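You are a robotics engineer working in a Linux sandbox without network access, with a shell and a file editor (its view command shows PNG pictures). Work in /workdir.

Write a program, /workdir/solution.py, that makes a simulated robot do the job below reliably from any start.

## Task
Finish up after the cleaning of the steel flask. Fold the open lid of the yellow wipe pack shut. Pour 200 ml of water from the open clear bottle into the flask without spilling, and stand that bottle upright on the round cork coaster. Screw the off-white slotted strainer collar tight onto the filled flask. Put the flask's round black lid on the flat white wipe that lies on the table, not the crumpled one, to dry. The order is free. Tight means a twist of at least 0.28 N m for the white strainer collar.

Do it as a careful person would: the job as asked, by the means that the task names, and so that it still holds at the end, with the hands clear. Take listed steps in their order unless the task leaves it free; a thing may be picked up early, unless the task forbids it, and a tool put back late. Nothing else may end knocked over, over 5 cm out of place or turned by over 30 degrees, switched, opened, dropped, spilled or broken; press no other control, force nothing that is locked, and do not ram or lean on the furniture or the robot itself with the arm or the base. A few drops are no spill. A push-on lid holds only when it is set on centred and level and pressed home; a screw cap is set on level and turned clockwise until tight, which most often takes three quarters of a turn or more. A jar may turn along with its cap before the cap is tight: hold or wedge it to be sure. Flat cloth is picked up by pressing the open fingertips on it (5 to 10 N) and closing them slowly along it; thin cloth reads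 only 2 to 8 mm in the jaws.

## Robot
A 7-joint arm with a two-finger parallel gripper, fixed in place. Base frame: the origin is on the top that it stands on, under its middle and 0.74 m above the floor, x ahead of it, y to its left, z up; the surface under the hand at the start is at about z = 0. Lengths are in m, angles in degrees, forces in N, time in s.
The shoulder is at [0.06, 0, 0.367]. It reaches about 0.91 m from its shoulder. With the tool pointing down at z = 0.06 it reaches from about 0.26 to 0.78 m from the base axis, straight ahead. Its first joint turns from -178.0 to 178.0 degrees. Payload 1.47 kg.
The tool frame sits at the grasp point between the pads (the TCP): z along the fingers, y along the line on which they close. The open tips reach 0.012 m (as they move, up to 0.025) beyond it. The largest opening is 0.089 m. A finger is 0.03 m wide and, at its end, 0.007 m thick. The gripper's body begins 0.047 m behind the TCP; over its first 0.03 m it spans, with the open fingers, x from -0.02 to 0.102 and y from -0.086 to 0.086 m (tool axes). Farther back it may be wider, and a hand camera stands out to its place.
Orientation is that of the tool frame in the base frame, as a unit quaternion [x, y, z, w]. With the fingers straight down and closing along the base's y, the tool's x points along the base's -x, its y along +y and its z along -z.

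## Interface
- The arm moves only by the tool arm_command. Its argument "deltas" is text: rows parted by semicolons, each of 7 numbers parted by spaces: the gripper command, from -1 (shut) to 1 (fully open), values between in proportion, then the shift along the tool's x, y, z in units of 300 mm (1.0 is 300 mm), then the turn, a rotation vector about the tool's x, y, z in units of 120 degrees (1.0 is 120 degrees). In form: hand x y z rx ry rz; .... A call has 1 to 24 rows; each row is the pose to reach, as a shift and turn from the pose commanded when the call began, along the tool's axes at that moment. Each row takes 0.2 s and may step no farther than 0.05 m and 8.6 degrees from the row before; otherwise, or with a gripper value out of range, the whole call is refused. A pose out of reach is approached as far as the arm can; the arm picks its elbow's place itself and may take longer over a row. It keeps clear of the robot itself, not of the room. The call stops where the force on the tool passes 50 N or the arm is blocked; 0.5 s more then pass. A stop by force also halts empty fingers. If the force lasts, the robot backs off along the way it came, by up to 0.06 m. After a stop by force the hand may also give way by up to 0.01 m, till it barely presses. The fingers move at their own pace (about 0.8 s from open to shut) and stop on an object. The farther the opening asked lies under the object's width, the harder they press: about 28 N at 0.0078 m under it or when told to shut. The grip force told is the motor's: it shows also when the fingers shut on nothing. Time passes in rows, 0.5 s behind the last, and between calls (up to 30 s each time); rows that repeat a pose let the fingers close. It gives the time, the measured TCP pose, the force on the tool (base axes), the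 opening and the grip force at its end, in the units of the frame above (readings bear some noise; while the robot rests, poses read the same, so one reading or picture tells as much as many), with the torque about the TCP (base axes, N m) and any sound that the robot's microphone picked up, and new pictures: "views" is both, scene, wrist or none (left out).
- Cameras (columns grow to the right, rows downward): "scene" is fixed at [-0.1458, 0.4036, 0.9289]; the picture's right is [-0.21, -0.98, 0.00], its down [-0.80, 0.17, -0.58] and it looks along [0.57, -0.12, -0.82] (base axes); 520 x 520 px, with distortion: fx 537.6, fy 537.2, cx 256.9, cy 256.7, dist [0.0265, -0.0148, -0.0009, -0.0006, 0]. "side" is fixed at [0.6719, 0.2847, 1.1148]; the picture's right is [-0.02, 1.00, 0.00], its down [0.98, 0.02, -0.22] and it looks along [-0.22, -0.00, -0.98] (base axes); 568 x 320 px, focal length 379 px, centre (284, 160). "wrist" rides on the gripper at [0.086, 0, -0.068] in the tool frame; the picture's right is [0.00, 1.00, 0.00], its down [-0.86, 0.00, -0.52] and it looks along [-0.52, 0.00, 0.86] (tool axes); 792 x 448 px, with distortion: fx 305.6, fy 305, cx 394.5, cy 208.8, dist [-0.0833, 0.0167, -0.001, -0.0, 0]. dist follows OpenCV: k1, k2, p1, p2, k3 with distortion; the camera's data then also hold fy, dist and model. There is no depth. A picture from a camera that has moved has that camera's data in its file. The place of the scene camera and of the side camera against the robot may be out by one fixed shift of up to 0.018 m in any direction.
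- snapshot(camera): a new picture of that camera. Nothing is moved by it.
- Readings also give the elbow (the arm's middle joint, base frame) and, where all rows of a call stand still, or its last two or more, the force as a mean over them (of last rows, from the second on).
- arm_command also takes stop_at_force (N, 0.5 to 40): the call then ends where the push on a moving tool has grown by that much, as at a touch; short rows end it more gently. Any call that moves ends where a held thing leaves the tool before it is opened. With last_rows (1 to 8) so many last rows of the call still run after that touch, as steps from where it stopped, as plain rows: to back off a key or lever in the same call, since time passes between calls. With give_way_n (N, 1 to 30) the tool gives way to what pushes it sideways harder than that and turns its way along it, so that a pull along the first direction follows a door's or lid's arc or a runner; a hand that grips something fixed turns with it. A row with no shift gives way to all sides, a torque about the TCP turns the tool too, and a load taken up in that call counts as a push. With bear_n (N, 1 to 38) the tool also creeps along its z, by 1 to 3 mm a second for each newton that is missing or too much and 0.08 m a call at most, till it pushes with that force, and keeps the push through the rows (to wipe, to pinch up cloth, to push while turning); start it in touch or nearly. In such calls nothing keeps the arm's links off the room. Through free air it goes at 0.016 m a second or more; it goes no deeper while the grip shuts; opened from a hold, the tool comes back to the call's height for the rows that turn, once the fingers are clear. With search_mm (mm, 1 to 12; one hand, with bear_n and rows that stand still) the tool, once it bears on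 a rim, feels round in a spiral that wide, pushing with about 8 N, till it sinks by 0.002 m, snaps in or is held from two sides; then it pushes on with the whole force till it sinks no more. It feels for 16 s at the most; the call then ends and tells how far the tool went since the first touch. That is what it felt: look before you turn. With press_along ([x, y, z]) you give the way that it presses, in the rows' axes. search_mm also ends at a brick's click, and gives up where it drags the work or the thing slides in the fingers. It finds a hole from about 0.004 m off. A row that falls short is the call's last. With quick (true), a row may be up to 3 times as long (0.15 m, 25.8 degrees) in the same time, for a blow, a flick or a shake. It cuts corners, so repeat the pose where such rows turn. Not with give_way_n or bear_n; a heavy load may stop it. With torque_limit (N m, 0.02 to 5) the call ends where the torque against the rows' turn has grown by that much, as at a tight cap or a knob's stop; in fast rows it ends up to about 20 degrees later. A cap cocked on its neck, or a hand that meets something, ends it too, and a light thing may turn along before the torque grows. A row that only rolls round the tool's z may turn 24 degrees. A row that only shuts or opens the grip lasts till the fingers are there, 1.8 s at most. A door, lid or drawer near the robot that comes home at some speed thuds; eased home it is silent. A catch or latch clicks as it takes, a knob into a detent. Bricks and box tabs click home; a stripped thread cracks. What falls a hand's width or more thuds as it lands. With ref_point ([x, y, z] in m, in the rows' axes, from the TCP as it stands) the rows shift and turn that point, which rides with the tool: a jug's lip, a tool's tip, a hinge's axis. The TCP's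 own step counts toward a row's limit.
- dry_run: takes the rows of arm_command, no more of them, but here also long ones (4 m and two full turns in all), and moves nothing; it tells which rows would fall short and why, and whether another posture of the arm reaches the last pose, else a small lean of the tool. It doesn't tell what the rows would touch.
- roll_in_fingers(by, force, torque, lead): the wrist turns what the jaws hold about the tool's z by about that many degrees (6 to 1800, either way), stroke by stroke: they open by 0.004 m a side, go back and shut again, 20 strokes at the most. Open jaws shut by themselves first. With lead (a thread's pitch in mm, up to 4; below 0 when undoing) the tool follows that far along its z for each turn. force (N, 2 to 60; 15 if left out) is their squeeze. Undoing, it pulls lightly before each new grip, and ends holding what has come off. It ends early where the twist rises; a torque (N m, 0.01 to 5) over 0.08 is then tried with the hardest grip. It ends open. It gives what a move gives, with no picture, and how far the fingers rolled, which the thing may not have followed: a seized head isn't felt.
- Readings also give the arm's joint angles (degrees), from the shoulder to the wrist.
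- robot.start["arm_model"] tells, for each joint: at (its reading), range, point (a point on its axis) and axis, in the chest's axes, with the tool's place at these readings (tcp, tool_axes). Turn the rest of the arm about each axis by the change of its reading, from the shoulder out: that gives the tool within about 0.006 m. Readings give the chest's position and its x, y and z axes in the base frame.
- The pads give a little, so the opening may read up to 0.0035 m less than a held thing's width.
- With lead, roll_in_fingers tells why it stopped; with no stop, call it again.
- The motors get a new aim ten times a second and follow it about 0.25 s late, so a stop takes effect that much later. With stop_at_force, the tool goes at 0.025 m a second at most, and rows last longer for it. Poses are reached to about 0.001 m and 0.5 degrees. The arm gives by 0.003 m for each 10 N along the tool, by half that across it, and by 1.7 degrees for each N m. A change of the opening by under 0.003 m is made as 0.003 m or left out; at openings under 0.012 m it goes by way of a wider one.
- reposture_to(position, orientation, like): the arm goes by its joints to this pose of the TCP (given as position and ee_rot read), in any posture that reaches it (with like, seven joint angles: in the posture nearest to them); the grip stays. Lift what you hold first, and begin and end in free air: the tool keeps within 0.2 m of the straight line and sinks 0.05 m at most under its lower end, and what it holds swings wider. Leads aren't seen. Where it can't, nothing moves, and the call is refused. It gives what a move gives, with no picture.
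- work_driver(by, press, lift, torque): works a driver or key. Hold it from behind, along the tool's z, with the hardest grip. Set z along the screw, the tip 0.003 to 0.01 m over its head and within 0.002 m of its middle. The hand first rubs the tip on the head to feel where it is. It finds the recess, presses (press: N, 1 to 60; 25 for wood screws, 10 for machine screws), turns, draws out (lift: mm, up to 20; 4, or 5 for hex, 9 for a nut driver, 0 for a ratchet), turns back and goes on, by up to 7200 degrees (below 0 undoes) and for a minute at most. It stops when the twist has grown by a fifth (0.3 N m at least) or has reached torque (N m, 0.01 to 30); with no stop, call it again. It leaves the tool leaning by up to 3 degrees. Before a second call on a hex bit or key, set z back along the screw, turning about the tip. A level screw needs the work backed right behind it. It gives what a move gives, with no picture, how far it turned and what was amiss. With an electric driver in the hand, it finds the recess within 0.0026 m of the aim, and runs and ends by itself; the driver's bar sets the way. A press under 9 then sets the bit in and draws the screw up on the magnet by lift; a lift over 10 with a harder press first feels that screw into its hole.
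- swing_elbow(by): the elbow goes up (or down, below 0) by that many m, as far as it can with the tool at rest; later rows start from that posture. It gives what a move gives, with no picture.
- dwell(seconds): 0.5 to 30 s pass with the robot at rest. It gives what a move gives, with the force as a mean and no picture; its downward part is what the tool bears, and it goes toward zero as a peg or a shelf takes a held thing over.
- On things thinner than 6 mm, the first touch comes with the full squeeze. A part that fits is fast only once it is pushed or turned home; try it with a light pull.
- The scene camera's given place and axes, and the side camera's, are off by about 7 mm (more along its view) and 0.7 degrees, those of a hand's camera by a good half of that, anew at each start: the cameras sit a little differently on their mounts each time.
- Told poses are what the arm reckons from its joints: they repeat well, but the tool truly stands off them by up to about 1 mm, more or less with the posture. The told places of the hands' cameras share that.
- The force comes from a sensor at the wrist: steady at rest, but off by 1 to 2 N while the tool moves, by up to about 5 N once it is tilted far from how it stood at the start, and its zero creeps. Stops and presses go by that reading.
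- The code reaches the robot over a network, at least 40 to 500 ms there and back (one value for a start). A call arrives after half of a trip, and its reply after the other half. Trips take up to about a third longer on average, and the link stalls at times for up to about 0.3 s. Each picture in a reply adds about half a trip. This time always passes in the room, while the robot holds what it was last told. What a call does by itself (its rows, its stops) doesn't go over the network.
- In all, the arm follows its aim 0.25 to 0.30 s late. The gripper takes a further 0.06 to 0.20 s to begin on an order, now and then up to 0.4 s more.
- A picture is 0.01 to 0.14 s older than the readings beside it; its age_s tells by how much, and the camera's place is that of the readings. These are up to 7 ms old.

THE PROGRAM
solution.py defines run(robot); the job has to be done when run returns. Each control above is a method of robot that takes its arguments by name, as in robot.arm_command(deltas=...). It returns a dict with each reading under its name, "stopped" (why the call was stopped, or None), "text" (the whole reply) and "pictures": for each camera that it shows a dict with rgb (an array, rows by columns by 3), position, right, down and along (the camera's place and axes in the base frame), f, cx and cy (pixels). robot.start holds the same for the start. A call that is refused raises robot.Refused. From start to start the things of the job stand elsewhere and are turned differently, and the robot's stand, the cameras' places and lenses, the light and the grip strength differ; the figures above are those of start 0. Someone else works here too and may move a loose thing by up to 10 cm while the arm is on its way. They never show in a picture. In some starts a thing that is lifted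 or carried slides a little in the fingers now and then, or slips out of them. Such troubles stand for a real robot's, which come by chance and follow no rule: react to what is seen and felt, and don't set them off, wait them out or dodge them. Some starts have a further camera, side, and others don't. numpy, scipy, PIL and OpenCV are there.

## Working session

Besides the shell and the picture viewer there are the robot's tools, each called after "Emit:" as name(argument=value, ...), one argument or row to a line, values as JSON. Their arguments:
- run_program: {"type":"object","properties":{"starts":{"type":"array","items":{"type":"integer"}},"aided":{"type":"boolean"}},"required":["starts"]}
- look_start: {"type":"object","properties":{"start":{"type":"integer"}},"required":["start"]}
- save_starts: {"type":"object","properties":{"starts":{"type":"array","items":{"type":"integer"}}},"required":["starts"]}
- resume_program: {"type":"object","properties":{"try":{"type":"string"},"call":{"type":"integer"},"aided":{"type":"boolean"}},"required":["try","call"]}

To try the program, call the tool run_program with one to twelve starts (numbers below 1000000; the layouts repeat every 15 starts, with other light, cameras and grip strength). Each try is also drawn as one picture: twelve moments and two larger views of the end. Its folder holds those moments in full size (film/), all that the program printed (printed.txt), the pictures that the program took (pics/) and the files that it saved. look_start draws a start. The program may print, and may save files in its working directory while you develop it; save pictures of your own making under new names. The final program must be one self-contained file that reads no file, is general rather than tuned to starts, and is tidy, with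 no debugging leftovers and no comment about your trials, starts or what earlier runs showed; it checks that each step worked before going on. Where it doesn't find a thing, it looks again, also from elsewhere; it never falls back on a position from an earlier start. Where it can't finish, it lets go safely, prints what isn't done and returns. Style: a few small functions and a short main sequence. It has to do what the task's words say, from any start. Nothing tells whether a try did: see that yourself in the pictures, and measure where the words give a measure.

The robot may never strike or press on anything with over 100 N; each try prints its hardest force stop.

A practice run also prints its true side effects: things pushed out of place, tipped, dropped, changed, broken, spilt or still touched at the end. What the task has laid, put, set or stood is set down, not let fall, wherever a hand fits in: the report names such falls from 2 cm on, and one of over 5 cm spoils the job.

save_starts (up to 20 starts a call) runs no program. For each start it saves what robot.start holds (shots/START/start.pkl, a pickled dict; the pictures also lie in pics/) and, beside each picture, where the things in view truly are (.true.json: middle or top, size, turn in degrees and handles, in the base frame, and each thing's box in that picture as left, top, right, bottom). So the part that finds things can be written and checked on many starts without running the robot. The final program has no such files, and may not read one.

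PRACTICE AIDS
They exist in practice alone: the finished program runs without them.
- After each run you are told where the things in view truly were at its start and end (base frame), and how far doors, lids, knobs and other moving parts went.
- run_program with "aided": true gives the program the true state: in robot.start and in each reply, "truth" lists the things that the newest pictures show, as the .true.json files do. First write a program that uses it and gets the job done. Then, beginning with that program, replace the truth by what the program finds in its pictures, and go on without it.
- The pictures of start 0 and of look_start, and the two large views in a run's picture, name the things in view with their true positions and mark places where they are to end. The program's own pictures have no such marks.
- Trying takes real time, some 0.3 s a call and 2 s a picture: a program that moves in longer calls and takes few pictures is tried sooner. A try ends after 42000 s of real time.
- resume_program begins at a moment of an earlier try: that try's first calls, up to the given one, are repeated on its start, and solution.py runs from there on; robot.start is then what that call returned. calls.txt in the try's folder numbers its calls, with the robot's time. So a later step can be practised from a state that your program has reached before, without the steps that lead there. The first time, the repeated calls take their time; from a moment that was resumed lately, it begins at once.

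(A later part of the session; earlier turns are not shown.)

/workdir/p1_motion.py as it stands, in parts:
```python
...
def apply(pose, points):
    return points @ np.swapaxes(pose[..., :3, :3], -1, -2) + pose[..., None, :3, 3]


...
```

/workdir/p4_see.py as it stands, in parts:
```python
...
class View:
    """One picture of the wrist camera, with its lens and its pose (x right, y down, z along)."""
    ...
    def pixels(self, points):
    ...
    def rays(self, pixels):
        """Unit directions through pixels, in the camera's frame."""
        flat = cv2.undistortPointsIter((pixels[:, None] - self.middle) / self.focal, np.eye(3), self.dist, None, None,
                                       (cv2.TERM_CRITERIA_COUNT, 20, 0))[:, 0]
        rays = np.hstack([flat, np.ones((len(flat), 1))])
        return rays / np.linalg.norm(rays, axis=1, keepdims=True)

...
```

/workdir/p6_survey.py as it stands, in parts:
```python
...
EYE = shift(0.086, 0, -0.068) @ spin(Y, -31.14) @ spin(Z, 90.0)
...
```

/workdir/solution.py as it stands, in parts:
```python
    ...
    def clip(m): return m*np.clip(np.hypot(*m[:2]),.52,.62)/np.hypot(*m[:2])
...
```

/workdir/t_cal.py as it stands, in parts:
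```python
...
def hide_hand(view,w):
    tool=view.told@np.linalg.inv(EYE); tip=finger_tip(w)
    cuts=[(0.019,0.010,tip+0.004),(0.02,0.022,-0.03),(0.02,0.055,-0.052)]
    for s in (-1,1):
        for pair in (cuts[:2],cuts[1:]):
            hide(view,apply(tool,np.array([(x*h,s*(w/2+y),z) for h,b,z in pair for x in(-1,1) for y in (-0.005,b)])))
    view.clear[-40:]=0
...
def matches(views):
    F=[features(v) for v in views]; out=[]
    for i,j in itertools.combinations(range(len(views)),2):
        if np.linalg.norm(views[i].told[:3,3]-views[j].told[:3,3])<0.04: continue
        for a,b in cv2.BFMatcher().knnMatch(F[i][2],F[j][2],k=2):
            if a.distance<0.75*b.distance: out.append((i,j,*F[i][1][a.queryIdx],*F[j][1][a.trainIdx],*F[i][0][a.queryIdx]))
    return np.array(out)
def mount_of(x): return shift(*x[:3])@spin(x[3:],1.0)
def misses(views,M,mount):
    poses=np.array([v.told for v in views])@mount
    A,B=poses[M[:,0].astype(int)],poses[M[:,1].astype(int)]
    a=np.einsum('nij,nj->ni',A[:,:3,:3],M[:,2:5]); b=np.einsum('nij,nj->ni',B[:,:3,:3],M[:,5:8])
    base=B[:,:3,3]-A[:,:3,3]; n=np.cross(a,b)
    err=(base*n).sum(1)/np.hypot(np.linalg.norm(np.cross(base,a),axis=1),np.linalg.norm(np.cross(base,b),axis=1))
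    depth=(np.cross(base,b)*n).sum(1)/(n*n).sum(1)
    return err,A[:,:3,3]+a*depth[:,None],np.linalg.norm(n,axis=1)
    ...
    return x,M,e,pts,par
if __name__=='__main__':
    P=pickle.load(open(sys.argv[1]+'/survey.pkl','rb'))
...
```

Emit:
run_program(
  starts=[31,32,35,38,39,43,44],
)

```text
start 31: the program ran to its end; ended at 100 s after 73 calls; force stops 0; side effects: none; picture: runs/024_start31/film.png
truly, at the start (base frame, m): wipe pack lid middle [0.693, 0.1, 0.345], turned to 115.0 degrees (shut 0.0, open 150.0); water bottle middle [0.353, 0.308, 0.36], turned 17.0 degrees; steel flask middle [0.504, 0.287, 0.377], turned 118.0 degrees; coaster middle [0.656, 0.474, 0.273], turned 71.0 degrees; black flask lid middle [0.465, 0.18, 0.283], turned -158.0 degrees; folded wipe middle [0.316, 0.196, 0.271], its own corners [[0.252, 0.261, 0.27], [0.414, 0.228, 0.27], [0.392, 0.17, 0.27], [0.256, 0.255, 0.271]], 63% lying open; used toothpick middle [0.398, 0.097, 0.271], turned -24.0 degrees
truly, at the end (base frame, m): wipe pack lid middle [0.693, 0.1, 0.345], turned to 115.0 degrees (shut 0.0, open 150.0); water bottle middle [0.353, 0.308, 0.36], turned 17.0 degrees; steel flask middle [0.504, 0.287, 0.377], turned 118.0 degrees; coaster middle [0.656, 0.474, 0.273], turned 71.0 degrees; black flask lid middle [0.465, 0.18, 0.283], turned -158.0 degrees; folded wipe middle [0.316, 0.196, 0.271], its own corners [[0.252, 0.261, 0.27], [0.414, 0.228, 0.27], [0.392, 0.17, 0.27], [0.256, 0.255, 0.271]], 63% lying open; used toothpick middle [0.398, 0.097, 0.271], turned -24.0 degrees; crumpled wipe middle [0.452, 0.041, 0.278], its own corners [[0.386, 0.018, 0.275], [0.471, -0.01, 0.28], [0.53, 0.063, 0.279], [0.369, 0.056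, 0.273]], 51% lying open
truly, parts that move: wipe pack lid turns from 0 (shut) to 150 (open) degrees: 115 at the start, 115 to 115 on the way, 115 at the end; flat remote brighter key slides from 0 (shut) to 1 (open) mm: -0 at the start, -0 to -0 on the way, -0 at the end; flat remote number nine key slides from 0 (shut) to 1 (open) mm: -0 at the start, -0 to -0 on the way, -0 at the end; flat remote number six key slides from 0 (shut) to 1 (open) mm: -0 at the start, -0 to -0 on the way, -0 at the end; flat remote number three key slides from 0 (shut) to 1 (open) mm: -0 at the start, -0 to -0 on the way, -0 at the end; flat remote power key slides from 0 (shut) to 1 (open) mm: -0 at the start, -0 to -0 on the way, -0 at the end; flat remote channel up key slides from 0 (shut) to 1 (open) mm: -0 at the start, -0 to -0 on the way, -0 at the end; flat remote channel down key slides from 0 (shut) to 1 (open) mm: -0 at the start, -0 to -0 on the way, -0 at the end
refused it found no way there; nothing moved [ 50.   1.  12.  64. -40. 140. 104.] [ 70.  19.   2.  53. -61. 126.  83.]
refused it found no way there; nothing moved [ 50.   1.  12.  64. -40. 140. 104.] [ 72.  20.  -1.  52. -60. 126.  82.]
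refused it found no way there; nothing moved [ 50.   1.  12.  64. -40. 140. 104.] [ 71.  18.   0.  54. -61. 126.  84.]
refused it found no way there; nothing moved [ 50.   1.  12.  64. -40. 140. 104.] [ 70.  21.   1.  51. -61. 127.  81.]
refused it found no way there; nothing moved [ 50.   1.  12.  64. -40. 140. 104.] [ 70.  21.   0.  50. -61. 127.  81.]
refused it found no way there; nothing moved [ 50.   1.  12.  64. -40. 140. 104.] [ 70.  22.   0.  48. -61. 127.  80.]
refused it found no way there; nothing moved [ 68.   3.   3.  61. -40. 140. 102.] [ 80.  19.   0.  53. -60. 126.  83.]
refused it found no way there; nothing moved [ 68.   3.   3.  61. -40. 140. 102.] [ 80.  20.   0.  53. -60. 126.  82.]
refused it found no way there; nothing moved [ 68.   3.   3.  61. -40. 140. 102.] [ 81.  19.   0.  55. -60. 125.  84.]
refused it found no way there; nothing moved [ 68.   3.   3.  61. -40. 140. 102.] [ 80.  20.   0.  52. -60. 126.  82.]
refused it found no way there; nothing moved [ 68.   3.   3.  61. -40. 140. 102.] [ 80.  17.   2.  57. -61. 125.  85.]

start 32: the program ran to its end; ended at 87 s after 76 calls; force stops 0; side effects: none; picture: runs/024_start32/film.png
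truly, at the start (base frame, m): wipe pack lid middle [0.561, -0.419, 0.345], turned to 115.0 degrees (shut 0.0, open 150.0); water bottle middle [0.537, -0.075, 0.36], turned 134.0 degrees; steel flask middle [0.598, -0.142, 0.377], turned -136.0 degrees; coaster middle [0.94, -0.048, 0.273], turned 169.0 degrees; black flask lid middle [0.458, -0.211, 0.283], turned -110.0 degrees; folded wipe middle [0.362, -0.085, 0.271], its own corners [[0.362, 0.006, 0.27], [0.454, -0.131, 0.27], [0.398, -0.157, 0.27], [0.361, -0.001, 0.271]], 63% lying open; battery cover middle [0.459, 0.125, 0.303], turned -30.0 degrees
truly, at the end (base frame, m): wipe pack lid middle [0.561, -0.419, 0.345], turned to 115.0 degrees (shut 0.0, open 150.0); water bottle middle [0.537, -0.075, 0.36], turned 134.0 degrees; steel flask middle [0.598, -0.142, 0.377], turned -136.0 degrees; coaster middle [0.94, -0.048, 0.273], turned 169.0 degrees; black flask lid middle [0.458, -0.211, 0.283], turned -110.0 degrees; folded wipe middle [0.362, -0.085, 0.271], its own corners [[0.362, 0.006, 0.27], [0.454, -0.131, 0.27], [0.398, -0.157, 0.27], [0.361, -0.001, 0.271]], 63% lying open; used toothpick middle [0.351, -0.212, 0.271], turned -69.0 degrees; crumpled wipe middle [0.349, -0.291, 0.278], its own corners [[0.286, -0.26, 0.275], [0.326, -0.34, 0.28], [0.419, -0.33, 0.279], [0.301, -0.221, 0.273]], 51% lying open; blue bottle cap middle [0.704, -0.052, 0.429], turned -45.0 degrees; fresh wipe middle [0.52, -0.402, 0.294], its own corners [[0.521, -0.326, 0.293], [0.466, -0.455, 0.293], [0.501, -0.47, 0.294], [0.556, -0.341, 0.294]], 42% lying open; wet wipe pack middle [0.524, -0.403, 0.296], turned -113.0 degrees
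truly, parts that move: wipe pack lid turns from 0 (shut) to 150 (open) degrees: 115 at the start, 115 to 115 on the way, 115 at the end; flat remote power key slides from 0 (shut) to 1 (open) mm: -0 at the start, -0 to -0 on the way, -0 at the end; flat remote number three key slides from 0 (shut) to 1 (open) mm: -0 at the start, -0 to -0 on the way, -0 at the end; flat remote number six key slides from 0 (shut) to 1 (open) mm: -0 at the start, -0 to -0 on the way, -0 at the end; flat remote number nine key slides from 0 (shut) to 1 (open) mm: -0 at the start, -0 to -0 on the way, -0 at the end; flat remote brighter key slides from 0 (shut) to 1 (open) mm: -0 at the start, -0 to -0 on the way, -0 at the end
refused it found no way there; nothing moved [  6.  15.  -0.  46. -45. 139.  95.] [ 16.  38.   0.  25. -66. 126.  71.]
refused it found no way there; nothing moved [  6.  15.  -0.  46. -45. 139.  95.] [ 16.  36.   1.  29. -66. 125.  73.]
refused it found no way there; nothing moved [  6.  15.  -0.  46. -45. 139.  95.] [ 16.  34.   0.  32. -65. 124.  74.]
refused it found no way there; nothing moved [  6.  15.  -0.  46. -45. 139.  95.] [ 17.  31.  -1.  37. -64. 123.  77.]
refused it found no way there; nothing moved [  6.  15.  -0.  46. -45. 139.  95.] [ 17.  29.   0.  40. -64. 123.  78.]
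refused it found no way there; nothing moved [  6.  15.  -0.  46. -45. 139.  95.] [ 17.  28.   0.  42. -63. 122.  80.]
refused it found no way there; nothing moved [  6.  15.  -0.  46. -45. 139.  95.] [ 17.  24.   0.  47. -63. 121.  83.]
refused it found no way there; nothing moved [  6.  15.  -0.  46. -45. 139.  95.] [ 18.  21.   0.  52. -62. 120.  86.]
refused it found no way there; nothing moved [  6.  15.  -0.  46. -45. 139.  95.] [ 20.  17.   0.  59. -62. 119.  91.]
refused it found no way there; nothing moved [ 20.  17.  -8.  44. -42. 139.  92.] [ 26.  41.  -3.  21. -64. 126.  68.]
refused it found no way there; nothing moved [ 20.  17.  -8.  44. -42. 139.  92.] [ 25.  33.   2.  34. -66. 125.  76.]
refused it found no way there; nothing moved [ 20.  17.  -8.  44. -42. 139.  92.] [ 26.  32.   1.  36. -64. 124.  76.]
refused it found no way there; nothing moved [ 20.  17.  -8.  44. -42. 139.  92.] [ 26.  27.   0.  43. -63. 122.  80.]
refused it found no way there; nothing moved [ 20.  17.  -8.  44. -42. 139.  92.] [ 27.  26.   0.  45. -63. 122.  81.]
refused it found no way there; nothing moved [ 20.  17.  -8.  44. -42. 139.  92.] [ 27.  23.   0.  49. -62. 121.  84.]
refused it found no way there; nothing moved [ 20.  17.  -8.  44. -42. 139.  92.] [ 26.  20.   4.  55. -63. 121.  87.]

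start 35: the program ran to its end; ended at 73 s after 59 calls; force stops 0; side effects: none; picture: runs/024_start35/film.png
truly, at the start (base frame, m): wipe pack lid middle [0.571, 0.49, 0.075], turned to 115.0 degrees (shut 0.0, open 150.0); water bottle middle [0.572, 0.136, 0.09], turned 40.0 degrees; steel flask middle [0.581, 0.252, 0.107], turned -127.0 degrees; coaster middle [0.044, 0.287, 0.003], turned 39.0 degrees; black flask lid middle [0.686, 0.304, 0.013], turned 135.0 degrees; folded wipe middle [0.769, 0.155, 0.001], its own corners [[0.769, 0.065, 0.0], [0.677, 0.202, 0.0], [0.734, 0.228, 0.0], [0.77, 0.072, 0.001]], 63% lying open; blue bottle cap middle [0.428, 0.123, 0.159], turned 135.0 degrees; frosted bottle middle [0.428, 0.123, 0.082], turned 135.0 degrees; white strainer collar middle [0.467, 0.269, 0.019], turned 135.0 degrees
truly, at the end (base frame, m): wipe pack lid middle [0.571, 0.49, 0.075], turned to 115.0 degrees (shut 0.0, open 150.0); water bottle middle [0.572, 0.136, 0.09], turned 40.0 degrees; steel flask middle [0.581, 0.252, 0.107], turned -127.0 degrees; coaster middle [0.044, 0.287, 0.003], turned 39.0 degrees; black flask lid middle [0.686, 0.304, 0.013], turned 135.0 degrees; folded wipe middle [0.769, 0.155, 0.001], its own corners [[0.769, 0.065, 0.0], [0.677, 0.202, 0.0], [0.734, 0.228, 0.0], [0.77, 0.072, 0.001]], 63% lying open; blue bottle cap middle [0.428, 0.123, 0.159], turned 135.0 degrees; frosted bottle middle [0.428, 0.123, 0.082], turned 135.0 degrees; white bottle cap middle [0.41, -0.014, 0.009], turned 135.0 degrees; rounded remote control middle [0.631, -0.03, 0.025], turned 150.0 degrees; new toothpick middle [0.294, -0.036, 0.002], turned 155.0 degrees; new toothpick middle [0.291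, -0.041, 0.002], turned 156.0 degrees; new toothpick middle [0.291, -0.046, 0.002], turned 155.0 degrees; white strainer collar middle [0.467, 0.269, 0.019], turned 135.0 degrees; new toothpick middle [0.287, -0.051, 0.002], turned 154.0 degrees; toothpick tray middle [0.286, -0.053, 0.005], turned 155.0 degrees
truly, parts that move: wipe pack lid turns from 0 (shut) to 150 (open) degrees: 115 at the start, 115 to 115 on the way, 115 at the end; flat remote power key slides from 0 (shut) to 1 (open) mm: -0 at the start, -0 to -0 on the way, -0 at the end; flat remote number three key slides from 0 (shut) to 1 (open) mm: -0 at the start, -0 to -0 on the way, -0 at the end; flat remote number six key slides from 0 (shut) to 1 (open) mm: -0 at the start, -0 to -0 on the way, -0 at the end; flat remote number nine key slides from 0 (shut) to 1 (open) mm: -0 at the start, -0 to -0 on the way, -0 at the end; flat remote brighter key slides from 0 (shut) to 1 (open) mm: -0 at the start, -0 to -0 on the way, -0 at the end

start 38: the program ran to its end; ended at 82 s after 75 calls; force stops 0; side effects: none; picture: runs/024_start38/film.png
truly, at the start (base frame, m): wipe pack lid middle [0.693, 0.1, 0.345], turned to 115.0 degrees (shut 0.0, open 150.0); water bottle middle [0.435, 0.315, 0.36], turned -179.0 degrees; steel flask middle [0.665, 0.411, 0.377], turned 172.0 degrees; coaster middle [0.808, 0.434, 0.273], turned 77.0 degrees; black flask lid middle [0.506, 0.155, 0.283], turned 94.0 degrees; folded wipe middle [0.316, 0.196, 0.271], its own corners [[0.252, 0.261, 0.27], [0.414, 0.228, 0.27], [0.392, 0.17, 0.27], [0.256, 0.255, 0.271]], 63% lying open
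truly, at the end (base frame, m): wipe pack lid middle [0.693, 0.1, 0.345], turned to 115.0 degrees (shut 0.0, open 150.0); water bottle middle [0.435, 0.315, 0.36], turned -179.0 degrees; steel flask middle [0.665, 0.411, 0.377], turned 172.0 degrees; coaster middle [0.808, 0.434, 0.273], turned 77.0 degrees; black flask lid middle [0.506, 0.155, 0.283], turned 94.0 degrees; folded wipe middle [0.316, 0.196, 0.271], its own corners [[0.252, 0.261, 0.27], [0.414, 0.228, 0.27], [0.392, 0.17, 0.27], [0.256, 0.255, 0.271]], 63% lying open; crumpled wipe middle [0.452, 0.041, 0.278], its own corners [[0.386, 0.018, 0.275], [0.471, -0.01, 0.28], [0.53, 0.063, 0.279], [0.369, 0.056, 0.273]], 51% lying open; used toothpick middle [0.398, 0.097, 0.271], turned -24.0 degrees; fresh wipe middle [0.652, 0.084, 0.294], its own corners [[0.599, 0.138, 0.293], [0.651, 0.008, 0.293], [0.686, 0.022, 0.294], [0.634, 0.152, 0.294]], 42% lying open; wet wipe pack middle [0.655, 0.085, 0.296], turned -68.0 degrees
truly, parts that move: wipe pack lid turns from 0 (shut) to 150 (open) degrees: 115 at the start, 115 to 115 on the way, 115 at the end; flat remote power key slides from 0 (shut) to 1 (open) mm: -0 at the start, -0 to -0 on the way, -0 at the end; flat remote number three key slides from 0 (shut) to 1 (open) mm: -0 at the start, -0 to -0 on the way, -0 at the end; flat remote number six key slides from 0 (shut) to 1 (open) mm: -0 at the start, -0 to -0 on the way, -0 at the end; flat remote number nine key slides from 0 (shut) to 1 (open) mm: -0 at the start, -0 to -0 on the way, -0 at the end; flat remote brighter key slides from 0 (shut) to 1 (open) mm: -0 at the start, -0 to -0 on the way, -0 at the end
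refused it found no way there; nothing moved [ 51.  10.   2.  52. -43. 140.  99.] [ 62.  32.   1.  34. -65. 126.  74.]
refused it found no way there; nothing moved [ 51.  10.   2.  52. -43. 140.  99.] [ 63.  31.  -3.  36. -62. 125.  75.]
refused it found no way there; nothing moved [ 51.  10.   2.  52. -43. 140.  99.] [ 63.  33.  -3.  33. -63. 126.  73.]
refused it found no way there; nothing moved [ 51.  10.   2.  52. -43. 140.  99.] [ 62.  34.   0.  30. -65. 127.  72.]
refused it found no way there; nothing moved [ 51.  10.   2.  52. -43. 140.  99.] [ 62.  27.   1.  43. -64. 124.  79.]
refused it found no way there; nothing moved [ 51.  10.   2.  52. -43. 140.  99.] [ 62.  36.   0.  27. -66. 127.  70.]
refused it found no way there; nothing moved [ 51.  10.   2.  52. -43. 140.  99.] [ 63.  23.   0.  48. -62. 123.  82.]
refused it found no way there; nothing moved [ 51.  10.   2.  52. -43. 140.  99.] [ 64.  20.   0.  53. -62. 122.  85.]
refused it found no way there; nothing moved [ 51.  10.   2.  52. -43. 140.  99.] [ 66.  16.  -0.  59. -62. 121.  89.]
refused it found no way there; nothing moved [ 56.  14.   7.  48. -45. 141.  96.] [ 72.  31.   0.  36. -64. 125.  75.]
refused it found no way there; nothing moved [ 56.  14.   7.  48. -45. 141.  96.] [ 71.  35.   0.  30. -65. 126.  72.]
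refused it found no way there; nothing moved [ 56.  14.   7.  48. -45. 141.  96.] [ 71.  27.   3.  43. -64. 124.  79.]
refused it found no way there; nothing moved [ 56.  14.   7.  48. -45. 141.  96.] [ 72.  26.   0.  45. -62. 123.  80.]
refused it found no way there; nothing moved [ 56.  14.   7.  48. -45. 141.  96.] [ 71.  37.   0.  27. -66. 127.  71.]
refused it found no way there; nothing moved [ 56.  14.   7.  48. -45. 141.  96.] [ 73.  22.   0.  50. -62. 122.  83.]
refused it found no way there; nothing moved [ 56.  14.   7.  48. -45. 141.  96.] [ 73.  19.   1.  55. -62. 122.  86.]

start 39: the program ran to its end; ended at 93 s after 78 calls; force stops 0; side effects: none; picture: runs/024_start39/film.png
truly, at the start (base frame, m): wipe pack lid middle [0.49, -0.56, 0.345], turned to 115.0 degrees (shut 0.0, open 150.0); water bottle middle [0.441, -0.202, 0.36], turned -45.0 degrees; steel flask middle [0.533, -0.261, 0.377], turned -158.0 degrees; coaster middle [0.888, -0.234, 0.273], turned -49.0 degrees; black flask lid middle [0.396, -0.336, 0.283], turned -94.0 degrees; folded wipe middle [0.292, -0.226, 0.271], its own corners [[0.292, -0.135, 0.27], [0.383, -0.272, 0.27], [0.327, -0.298, 0.27], [0.291, -0.142, 0.271]], 63% lying open; battery cover middle [0.388, -0.017, 0.303], turned -30.0 degrees; flat remote volume down key middle [0.347, 0.018, 0.284], slid to -0.0 (shut 0.0, open 0.001); flat remote back key middle [0.338, 0.006, 0.284], slid to -0.0 (shut 0.0, open 0.001); flat remote channel down key middle [0.33, -0.005, 0.284], slid to -0.0 (shut 0.0, open 0.001); flat remote mute key middle [0.348, -0.001, 0.284], slid to -0.0 (shut 0.0, open 0.001); flat remote channel up key middle [0.339, -0.013, 0.284], slid to -0.0 (shut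 0.0, open 0.001); rounded remote control middle [0.429, -0.04, 0.295], turned -30.0 degrees; flat remote control middle [0.383, -0.027, 0.277], turned -37.0 degrees
truly, at the end (base frame, m): wipe pack lid middle [0.49, -0.56, 0.345], turned to 115.0 degrees (shut 0.0, open 150.0); water bottle middle [0.441, -0.202, 0.36], turned -45.0 degrees; steel flask middle [0.533, -0.261, 0.377], turned -158.0 degrees; coaster middle [0.888, -0.234, 0.273], turned -49.0 degrees; black flask lid middle [0.396, -0.336, 0.283], turned -94.0 degrees; folded wipe middle [0.292, -0.226, 0.271], its own corners [[0.292, -0.135, 0.27], [0.383, -0.272, 0.27], [0.327, -0.298, 0.27], [0.291, -0.142, 0.271]], 63% lying open; blue bottle cap middle [0.633, -0.193, 0.429], turned -45.0 degrees; used toothpick middle [0.28, -0.354, 0.271], turned -69.0 degrees; battery cover middle [0.388, -0.017, 0.303], turned -30.0 degrees; rounded remote control middle [0.429, -0.04, 0.295], turned -30.0 degrees; frosted bottle middle [0.633, -0.193, 0.352], turned -45.0 degrees; crumpled wipe middle [0.278, -0.432, 0.278], its own corners [[0.215, -0.402, 0.275], [0.255, -0.481, 0.28], [0.348, -0.472, 0.279], [0.23, -0.363, 0.273]], 51% lying open; flat remote control middle [0.383, -0.027, 0.277], turned -37.0 degrees
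truly, parts that move: wipe pack lid turns from 0 (shut) to 150 (open) degrees: 115 at the start, 115 to 115 on the way, 115 at the end; flat remote volume down key slides from 0 (shut) to 1 (open) mm: -0 at the start, -0 to -0 on the way, -0 at the end; flat remote back key slides from 0 (shut) to 1 (open) mm: -0 at the start, -0 to -0 on the way, -0 at the end; flat remote channel down key slides from 0 (shut) to 1 (open) mm: -0 at the start, -0 to -0 on the way, -0 at the end; flat remote mute key slides from 0 (shut) to 1 (open) mm: -0 at the start, -0 to -0 on the way, -0 at the end; flat remote channel up key slides from 0 (shut) to 1 (open) mm: -0 at the start, -0 to -0 on the way, -0 at the end; flat remote number nine key slides from 0 (shut) to 1 (open) mm: -0 at the start, -0 to -0 on the way, -0 at the end; flat remote brighter key slides from 0 (shut) to 1 (open) mm: -0 at the start, -0 to -0 on the way, -0 at the end
refused it found no way there; nothing moved [  4.  18.  -7.  43. -43. 139.  93.] [  9.  36.   1.  29. -66. 124.  73.]
refused it found no way there; nothing moved [  4.  18.  -7.  43. -43. 139.  93.] [ 10.  34.  -1.  32. -65. 124.  75.]
refused it found no way there; nothing moved [  4.  18.  -7.  43. -43. 139.  93.] [ 10.  33.   1.  34. -65. 123.  76.]
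refused it found no way there; nothing moved [  4.  18.  -7.  43. -43. 139.  93.] [ 10.  32.   0.  36. -64. 123.  77.]
refused it found no way there; nothing moved [  4.  18.  -7.  43. -43. 139.  93.] [ 10.  30.   0.  39. -64. 122.  78.]
refused it found no way there; nothing moved [  4.  18.  -7.  43. -43. 139.  93.] [ 10.  28.   0.  42. -63. 122.  80.]
refused it found no way there; nothing moved [  4.  18.  -7.  43. -43. 139.  93.] [ 11.  25.   0.  46. -63. 121.  83.]
refused it found no way there; nothing moved [  4.  18.  -7.  43. -43. 139.  93.] [ 11.  21.   1.  53. -63. 120.  87.]
refused it found no way there; nothing moved [  4.  18.  -7.  43. -43. 139.  93.] [ 13.  17.   0.  59. -62. 119.  91.]
refused it found no way there; nothing moved [ 11.  18.  -4.  44. -44. 139.  93.] [ 19.  36.   2.  28. -67. 125.  73.]
refused it found no way there; nothing moved [ 11.  18.  -4.  44. -44. 139.  93.] [ 19.  35.   1.  31. -66. 124.  74.]
refused it found no way there; nothing moved [ 11.  18.  -4.  44. -44. 139.  93.] [ 19.  33.   0.  33. -64. 124.  75.]
refused it found no way there; nothing moved [ 11.  18.  -4.  44. -44. 139.  93.] [ 20.  29.   0.  41. -63. 122.  79.]
refused it found no way there; nothing moved [ 11.  18.  -4.  44. -44. 139.  93.] [ 20.  27.   0.  43. -63. 122.  80.]
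refused it found no way there; nothing moved [ 11.  18.  -4.  44. -44. 139.  93.] [ 20.  24.   1.  48. -63. 121.  83.]
refused it found no way there; nothing moved [ 11.  18.  -4.  44. -44. 139.  93.] [ 21.  20.   2.  54. -63. 120.  87.]

start 43: the program ran to its end; ended at 64 s after 57 calls; force stops 0; side effects: none; picture: runs/024_start43/film.png
truly, at the start (base frame, m): wipe pack lid middle [0.535, 0.454, 0.075], turned to 115.0 degrees (shut 0.0, open 150.0); water bottle middle [0.468, 0.143, 0.09], turned 111.0 degrees; steel flask middle [0.557, 0.204, 0.107], turned -129.0 degrees; coaster middle [0.033, 0.301, 0.003], turned -112.0 degrees; black flask lid middle [0.644, 0.274, 0.013], turned 140.0 degrees; folded wipe middle [0.734, 0.12, 0.001], its own corners [[0.734, 0.029, 0.0], [0.642, 0.166, 0.0], [0.698, 0.192, 0.0], [0.735, 0.037, 0.001]], 63% lying open; blue bottle cap middle [0.392, 0.087, 0.159], turned 135.0 degrees; frosted bottle middle [0.392, 0.087, 0.082], turned 135.0 degrees
truly, at the end (base frame, m): wipe pack lid middle [0.535, 0.454, 0.075], turned to 115.0 degrees (shut 0.0, open 150.0); water bottle middle [0.468, 0.143, 0.09], turned 111.0 degrees; steel flask middle [0.557, 0.204, 0.107], turned -129.0 degrees; coaster middle [0.033, 0.301, 0.003], turned -112.0 degrees; black flask lid middle [0.644, 0.274, 0.013], turned 140.0 degrees; folded wipe middle [0.734, 0.12, 0.001], its own corners [[0.734, 0.029, 0.0], [0.642, 0.166, 0.0], [0.698, 0.192, 0.0], [0.735, 0.037, 0.001]], 63% lying open; blue bottle cap middle [0.392, 0.087, 0.159], turned 135.0 degrees; frosted bottle middle [0.392, 0.087, 0.082], turned 135.0 degrees; white strainer collar middle [0.431, 0.233, 0.019], turned 135.0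 degrees; white bottle cap middle [0.375, -0.049, 0.009], turned 135.0 degrees; flat remote power key middle [0.586, -0.018, 0.014], slid to -0.0 (shut 0.0, open 0.001); flat remote number three key middle [0.597, -0.027, 0.014], slid to -0.0 (shut 0.0, open 0.001); rounded remote control middle [0.596, -0.066, 0.025], turned 150.0 degrees; flat remote number six key middle [0.607, -0.034, 0.014], slid to -0.0 (shut 0.0, open 0.001); flat remote number nine key middle [0.617, -0.041, 0.014], slid to -0.0 (shut 0.0, open 0.001); flat remote brighter key middle [0.626, -0.048, 0.014], slid to -0.0 (shut 0.0, open 0.001)
truly, parts that move: wipe pack lid turns from 0 (shut) to 150 (open) degrees: 115 at the start, 115 to 115 on the way, 115 at the end; flat remote power key slides from 0 (shut) to 1 (open) mm: -0 at the start, -0 to -0 on the way, -0 at the end; flat remote number six key slides from 0 (shut) to 1 (open) mm: -0 at the start, -0 to -0 on the way, -0 at the end; flat remote channel up key slides from 0 (shut) to 1 (open) mm: -0 at the start, -0 to -0 on the way, -0 at the end; flat remote channel down key slides from 0 (shut) to 1 (open) mm: -0 at the start, -0 to -0 on the way, -0 at the end; flat remote back key slides from 0 (shut) to 1 (open) mm: -0 at the start, -0 to -0 on the way, -0 at the end; flat remote number three key slides from 0 (shut) to 1 (open) mm: -0 at the start, -0 to -0 on the way, -0 at the end; flat remote number nine key slides from 0 (shut) to 1 (open) mm: -0 at the start, -0 to -0 on the way, -0 at the end

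start 44: the program ran to its end; ended at 79 s after 59 calls; force stops 0; side effects: none; picture: runs/024_start44/film.png
truly, at the start (base frame, m): wipe pack lid middle [0.606, 0.454, 0.075], turned to 115.0 degrees (shut 0.0, open 150.0); water bottle middle [0.686, 0.075, 0.09], turned -45.0 degrees; steel flask middle [0.597, 0.165, 0.107], turned 104.0 degrees; coaster middle [0.159, 0.368, 0.003], turned 16.0 degrees; black flask lid middle [0.721, 0.246, 0.013], turned 44.0 degrees; folded wipe middle [0.805, 0.12, 0.001], its own corners [[0.804, 0.029, 0.0], [0.713, 0.166, 0.0], [0.769, 0.192, 0.0], [0.805, 0.036, 0.001]], 63% lying open
truly, at the end (base frame, m): wipe pack lid middle [0.606, 0.454, 0.075], turned to 115.0 degrees (shut 0.0, open 150.0); water bottle middle [0.686, 0.075, 0.09], turned -45.0 degrees; steel flask middle [0.597, 0.165, 0.107], turned 104.0 degrees; coaster middle [0.159, 0.368, 0.003], turned 16.0 degrees; black flask lid middle [0.721, 0.246, 0.013], turned 44.0 degrees; folded wipe middle [0.805, 0.12, 0.001], its own corners [[0.804, 0.029, 0.0], [0.713, 0.166, 0.0], [0.769, 0.192, 0.0], [0.805, 0.036, 0.001]], 63% lying open; blue bottle cap middle [0.463, 0.087, 0.159], turned 135.0 degrees; frosted bottle middle [0.463, 0.087, 0.082], turned 135.0 degrees; white bottle cap middle [0.445, -0.05, 0.009], turned 135.0 degrees; new toothpick middle [0.33, -0.072, 0.002], turned 155.0 degrees; white strainer collar middle [0.502, 0.233, 0.019], turned 135.0 degrees; new toothpick middle [0.327, -0.076, 0.002], turned 156.0 degrees; new toothpick middle [0.326, -0.082, 0.002], turned 155.0 degrees; new toothpick middle [0.323, -0.086, 0.002], turned 154.0 degrees; toothpick tray middle [0.322, -0.088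, 0.005], turned 155.0 degrees; new toothpick middle [0.32, -0.09, 0.002], turned 156.0 degrees
truly, parts that move: wipe pack lid turns from 0 (shut) to 150 (open) degrees: 115 at the start, 115 to 115 on the way, 115 at the end; flat remote power key slides from 0 (shut) to 1 (open) mm: -0 at the start, -0 to -0 on the way, -0 at the end; flat remote number six key slides from 0 (shut) to 1 (open) mm: -0 at the start, -0 to -0 on the way, -0 at the end; flat remote number nine key slides from 0 (shut) to 1 (open) mm: -0 at the start, -0 to -0 on the way, -0 at the end; flat remote brighter key slides from 0 (shut) to 1 (open) mm: -0 at the start, -0 to -0 on the way, -0 at the end; flat remote number three key slides from 0 (shut) to 1 (open) mm: -0 at the start, -0 to -0 on the way, -0 at the end
```

```bash
cd /workdir
sed -i "/print('refused'/d; s/except (Trouble, self.robot.Refused) as error:/except (Trouble, self.robot.Refused):/" p3_arm.py
cat > t_bundle.py <<'E'
from t_cal import *
import glob
RUNS=['runs/021_start21','runs/023_start30']+sorted(glob.glob('runs/024_*'))
def load(r):
    V=[View(p) for p in pickle.load(open(r+'/survey.pkl','rb'))]
    for v in V: hide_hand(v,FULL_OPEN)
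    return V
def cam(view,mount):
    import copy
    c=copy.copy(view); c.pose=EYE@mount; return c
V=load(RUNS[0]); m0=mount_of(np.array([-.0032,.0024,-.0029,0,.3,.34]))
def back(X,Yy,axis,val,m=m0):
    c=cam(V[0],m); r=c.pose[:3,:3]@c.rays(np.array([[50+(X+.5)/2.4-.5,230+(Yy+.5)/2.4-.5]]))[0]; o=c.pose[:3,3]
    return o+r*(val-o[axis])/r[axis]
w=FULL_OPEN/2
for name,pts,ax,val in (('a',((340,298),(415,172)),0,.015),('b',((482,72),(515,72)),0,.015),('c',((535,95),(563,190)),1,-w),('d',((562,225),(502,400)),1,-w),
   ('ar',((1335,285),(1255,160)),0,.015),('br',((1187,63),(1155,64)),0,.015),('cr',((1132,88),(1106,175)),1,w),('dr',((1108,212),(1175,390)),1,w)):
    print(name,[back(*p,ax,val).round(4) for p in pts])
E
python3 t_bundle.py
```

```text
a [array([ 0.015 , -0.0553, -0.027 ]), array([ 0.015 , -0.0551, -0.0091])]
b [array([ 0.015 , -0.0539,  0.0103]), array([ 0.015 , -0.0489,  0.0104])]
c [array([ 0.0148, -0.0444,  0.0057]), array([-0.0052, -0.0444,  0.0057])]
d [array([-0.0094, -0.0444,  0.0022]), array([-0.0094, -0.0444, -0.0251])]
ar [array([ 0.015 ,  0.0522, -0.0265]), array([ 0.015 ,  0.0521, -0.0082])]
br [array([0.015 , 0.0513, 0.0113]), array([0.015 , 0.0462, 0.0112])]
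cr [array([0.0093, 0.0444, 0.0123]), array([-0.0104,  0.0444,  0.0123])]
dr [array([-0.0149,  0.0444,  0.0083]), array([-0.0156,  0.0444, -0.0217])]
```

```bash
cd /workdir && cat > t_bundle.py <<'E'
from t_cal import *
import glob,copy,os
RUNS=['runs/021_start21','runs/023_start30']+sorted(glob.glob('runs/024_*'))
def load(r):
    V=[View(p) for p in pickle.load(open(r+'/survey.pkl','rb'))]
    for v in V: hide_hand(v,FULL_OPEN)
    return V
def edges(g):
    E=np.array([[(.015,g[0],-.011),(.015,g[0],-.026)],[(.015,.0482,g[1]),(.015,.0518,g[1])],[(-.007,.0444,g[2]),(.009,.0444,g[2])],[(g[3],.0444,-.021),(g[3],.0444,.003)]])
    E=np.concatenate([E,(E*(1,-1,1))[:,::-1]])
    return np.linspace(E[:,0],E[:,1],8,axis=1)
def proj(view,mount,pts):
    c=copy.copy(view); c.pose=EYE@mount; return c.pixels(pts).astype(float)
def outline(V,g):
    grey=np.mean([np.sqrt(v.rgb.max(2).astype(np.float32)) for v in V],0)
    grey=cv2.GaussianBlur(grey,(0,0),0.8)
    pts=edges(g); px=proj(V[0],np.eye(4),pts); d=px[:,-1]-px[:,0]; d/=np.linalg.norm(d,axis=1,keepdims=True)
    n=np.repeat(np.stack([d[:,1],-d[:,0]],1),8,0); pts=pts.reshape(-1,3)
    def step(px):
        at=lambda p: cv2.remap(grey,p.astype(np.float32),None,cv2.INTER_CUBIC)
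        return at(px+n)-at(px-n)
    sh=np.mgrid[-12:12.1:.8,-12:12.1:.8,-14:14.1:1].reshape(3,-1).T*.001
    px=proj(V[0],np.eye(4),pts-sh[:,None]); sc=np.sqrt(np.maximum(step(px),0)).sum(1); best=px[sc.argmax()]
    off=np.arange(-3,3.01,.1); cand=best+off[:,None,None]*n; s=step(cand)
    return n,cand[s.argmax(0),np.arange(len(n))],s.max(0),grey
if __name__=='__main__':
    g=np.array([.0537,.011,.009,-.012]); D=[]; ims=[]
    for r in RUNS:
        V=load(r); n,obs,st,grey=outline(V,g)
        M=matches(V); e,_,par=misses(V,M,np.eye(4)); M=M[(np.abs(e)<0.025)]
        D.append((V,n,obs,st,M)); print(r,len(M),st.reshape(8,8).mean(1).round(1))
        im=cv2.resize(cv2.cvtColor((grey*16).clip(0,255).astype(np.uint8),cv2.COLOR_GRAY2BGR)[230:430,150:650],None,fx=1,fy=1)
        for p in obs: im[int(round(p[1]))-230,int(round(p[0]))-150]=(0,255,0)
        ims.append(im)
    cv2.imwrite('v/f.png',np.vstack([np.hstack(ims[i:i+3]) for i in (0,3,6)]))
    for d in D:
        for v in d[0]: v.rgb=v.clear=None
    pickle.dump(D,open('v/bundle.pkl','wb'))
E
python3 t_bundle.py
```

```text
runs/021_start21 1995 [1.2 2.4 2.6 1.7 3.9 4.  2.8 3.5]
runs/023_start30 6341 [2.  1.8 2.4 3.  2.5 2.4 2.7 2.5]
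runs/024_start31 6577 [2.6 2.8 2.5 2.3 4.5 2.9 3.4 2.5]
runs/024_start32 6278 [2.  2.5 3.3 3.2 3.4 3.5 3.4 3.1]
runs/024_start35 5998 [2.3 2.3 2.6 3.1 2.  2.1 2.7 2.5]
runs/024_start38 6086 [2.1 2.3 2.9 2.6 3.6 2.5 3.4 2.9]
runs/024_start39 5246 [2.6 3.4 2.6 3.2 3.2 2.4 2.2 2.4]
runs/024_start43 7319 [1.9 1.7 3.1 3.6 3.  2.3 2.8 2.4]
runs/024_start44 8625 [2.  1.8 2.4 2.7 1.7 1.7 2.4 2.3]
```

View /workdir/v/f.png

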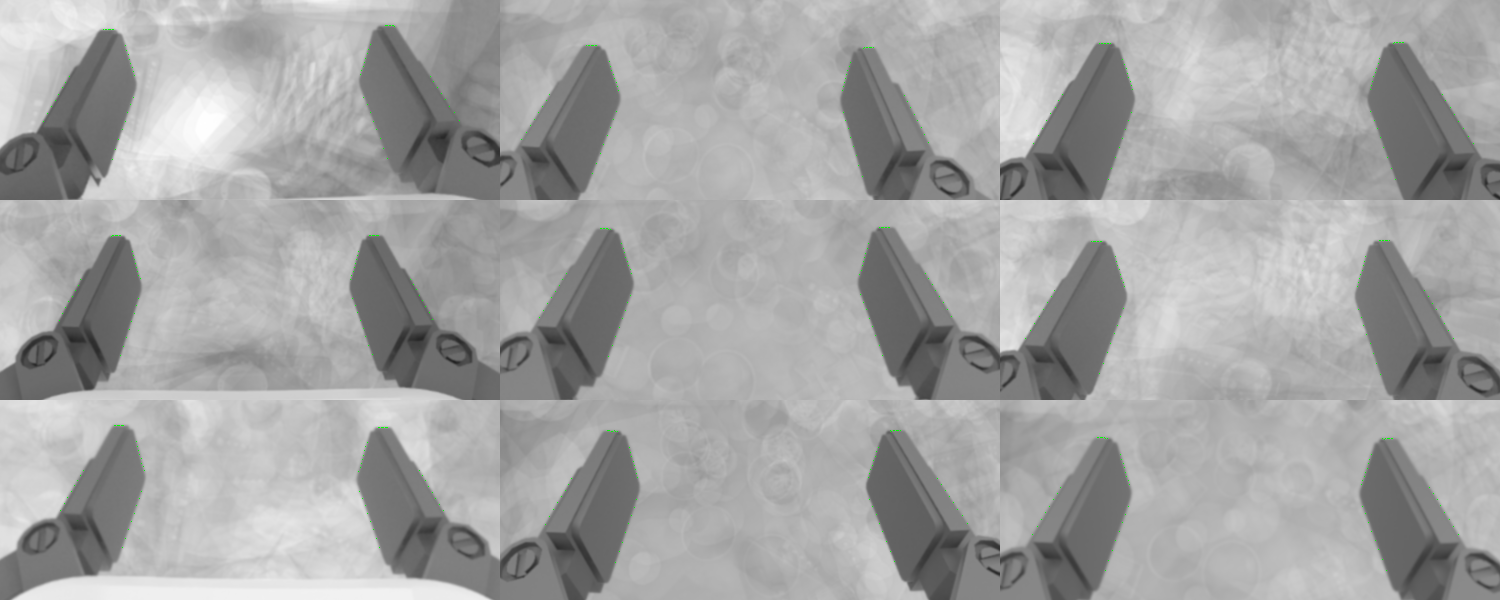

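```bash
cd /workdir && cat > t_bundle2.py <<'E'
from t_bundle import *
D=pickle.load(open('v/bundle.pkl','rb'))
def px64(view,mount,pts):
    local=apply(np.linalg.inv(EYE@mount),pts); x,y=(local[:,:2]/local[:,2:]).T
    k1,k2,p1,p2,k3=view.dist; r=x*x+y*y; b=1+r*(k1+r*k2)
    return view.middle+view.focal*np.stack([x*b+2*p1*x*y+p2*(r+2*x*x),y*b+2*p2*x*y+p1*(r+2*y*y)],-1)
def fin(d,x,g): return ((px64(d[0][0],mount_of(x),edges(g).reshape(-1,3))-d[2])*d[1]).sum(1)
S=np.repeat([0.004,0.4],3)
def epi(d,x):
    return misses(d[0],d[4],mount_of(x))[0]
# epipolar alone
XE=[]
for i,d in enumerate(D):
    x=np.zeros(6)
    for sc in (.004,.001): x=least_squares(lambda x:epi(d,x)/sc,x,loss='cauchy',x_scale=S).x
    e=epi(d,x); XE.append(x); D[i]=(*d[:4],d[4][np.abs(e)<.003])
    print(RUNS[i][-7:],(x[:3]*1e3).round(1),x[3:].round(2),np.median(np.abs(e))*305)
g0=np.array([.0537,.011,.009,-.012])
def res(p):
    g=p[:4]; out=[]
    for i,d in enumerate(D):
        x=p[4+6*i:10+6*i]; out+= [fin(d,x,g)/.3, epi(d,x)[::4]/.002, x/S]
    return np.concatenate(out)
r=least_squares(res,np.concatenate([g0,*XE]),loss='soft_l1',x_scale=np.concatenate([[.001]*4,*[S]*len(D)]),max_nfev=15)
g=r.x[:4]; print('g',g.round(5))
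for i,d in enumerate(D):
    x=r.x[4+6*i:10+6*i]; print(RUNS[i][-7:],(x[:3]*1e3).round(1),x[3:].round(2),'fin',fin(d,x,g).reshape(8,8).mean(1).round(2),'epi',(np.median(np.abs(epi(d,x)))*305).round(2))
print(r.x[4:].reshape(-1,6).mean(0))
E
python3 t_bundle2.py
```

```text
start21 [-3.3  2.4 -3. ] [0.   0.31 0.34] 0.306168775712478
start30 [ 5.6 -3.7 -1.8] [-0.01  0.25 -0.4 ] 0.2226603199321348
start31 [-0.7 -0.8  4.2] [-0.06 -0.53  0.2 ] 0.17079411482074866
start32 [ -1.1  -0.8 -10.1] [-0.17  0.52  0.05] 0.1704572410935973
start35 [1.2 3.2 0. ] [-0.3  -0.4   0.28] 0.16989978825661226
start38 [2.9 0.1 4.5] [ 0.28 -0.37  0.09] 0.2831028845221819
start39 [-0.7  2.1 -6.2] [-0.44 -0.65 -0.28] 0.2749417333553655
start43 [-2.9  3.   1.6] [-0.11  0.08  0.13] 0.14331631610205375
start44 [0.  0.5 1.6] [-0.01  0.1  -0.13] 0.16315884374282685
g [ 0.0526   0.00981  0.01038 -0.01481]
start21 [-1.2  3.5 -1. ] [-0.02  0.19  0.61] fin [ 0.07 -0.45  0.22 -0.1   0.04  0.16 -0.01  0.06] epi 0.23
start30 [ 4.8 -3.2 -2. ] [ 0.05  0.31 -0.39] fin [-1.66  0.25 -0.26 -0.21  0.06  0.02 -0.1   0.08] epi 0.2
start31 [-1.1 -0.8  4.4] [-0.07 -0.51  0.14] fin [ 0.09  0.02  0.14 -0.03 -0.21 -0.04 -0.07 -0.27] epi 0.15
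start32 [-1.5 -1.1 -9.3] [-0.22  0.54 -0.03] fin [-0.05  0.21  0.03 -0.06 -1.12  0.03 -0.28 -0.38] epi 0.16
start35 [ 0.8  3.  -0.2] [-0.31 -0.37  0.33] fin [ 0.08 -0.08  0.1   0.06  0.27 -0.07  0.11  0.2 ] epi 0.15
start38 [2.4 0.1 1.8] [ 0.32 -0.33  0.19] fin [-0.4  -0.01 -0.17 -0.33  0.28 -0.04  0.05  0.07] epi 0.21
start39 [-1.3  2.3 -7.3] [-0.42 -0.61 -0.31] fin [ 0.27  0.04  0.09  0.27 -0.12 -0.04 -0.23  0.02] epi 0.19
start43 [-3.2  2.6  1. ] [-0.12  0.09  0.07] fin [ 0.69  0.21  0.26  0.23 -0.48 -0.18 -0.2  -0.27] epi 0.14
start44 [-0.6  0.4  1.9] [-0.02  0.13 -0.13] fin [ 0.28  0.1   0.22  0.32  0.11 -0.18  0.01  0.12] epi 0.15
[-0.00010067  0.0007525  -0.0011839  -0.08972085 -0.0617692   0.05352377]
```

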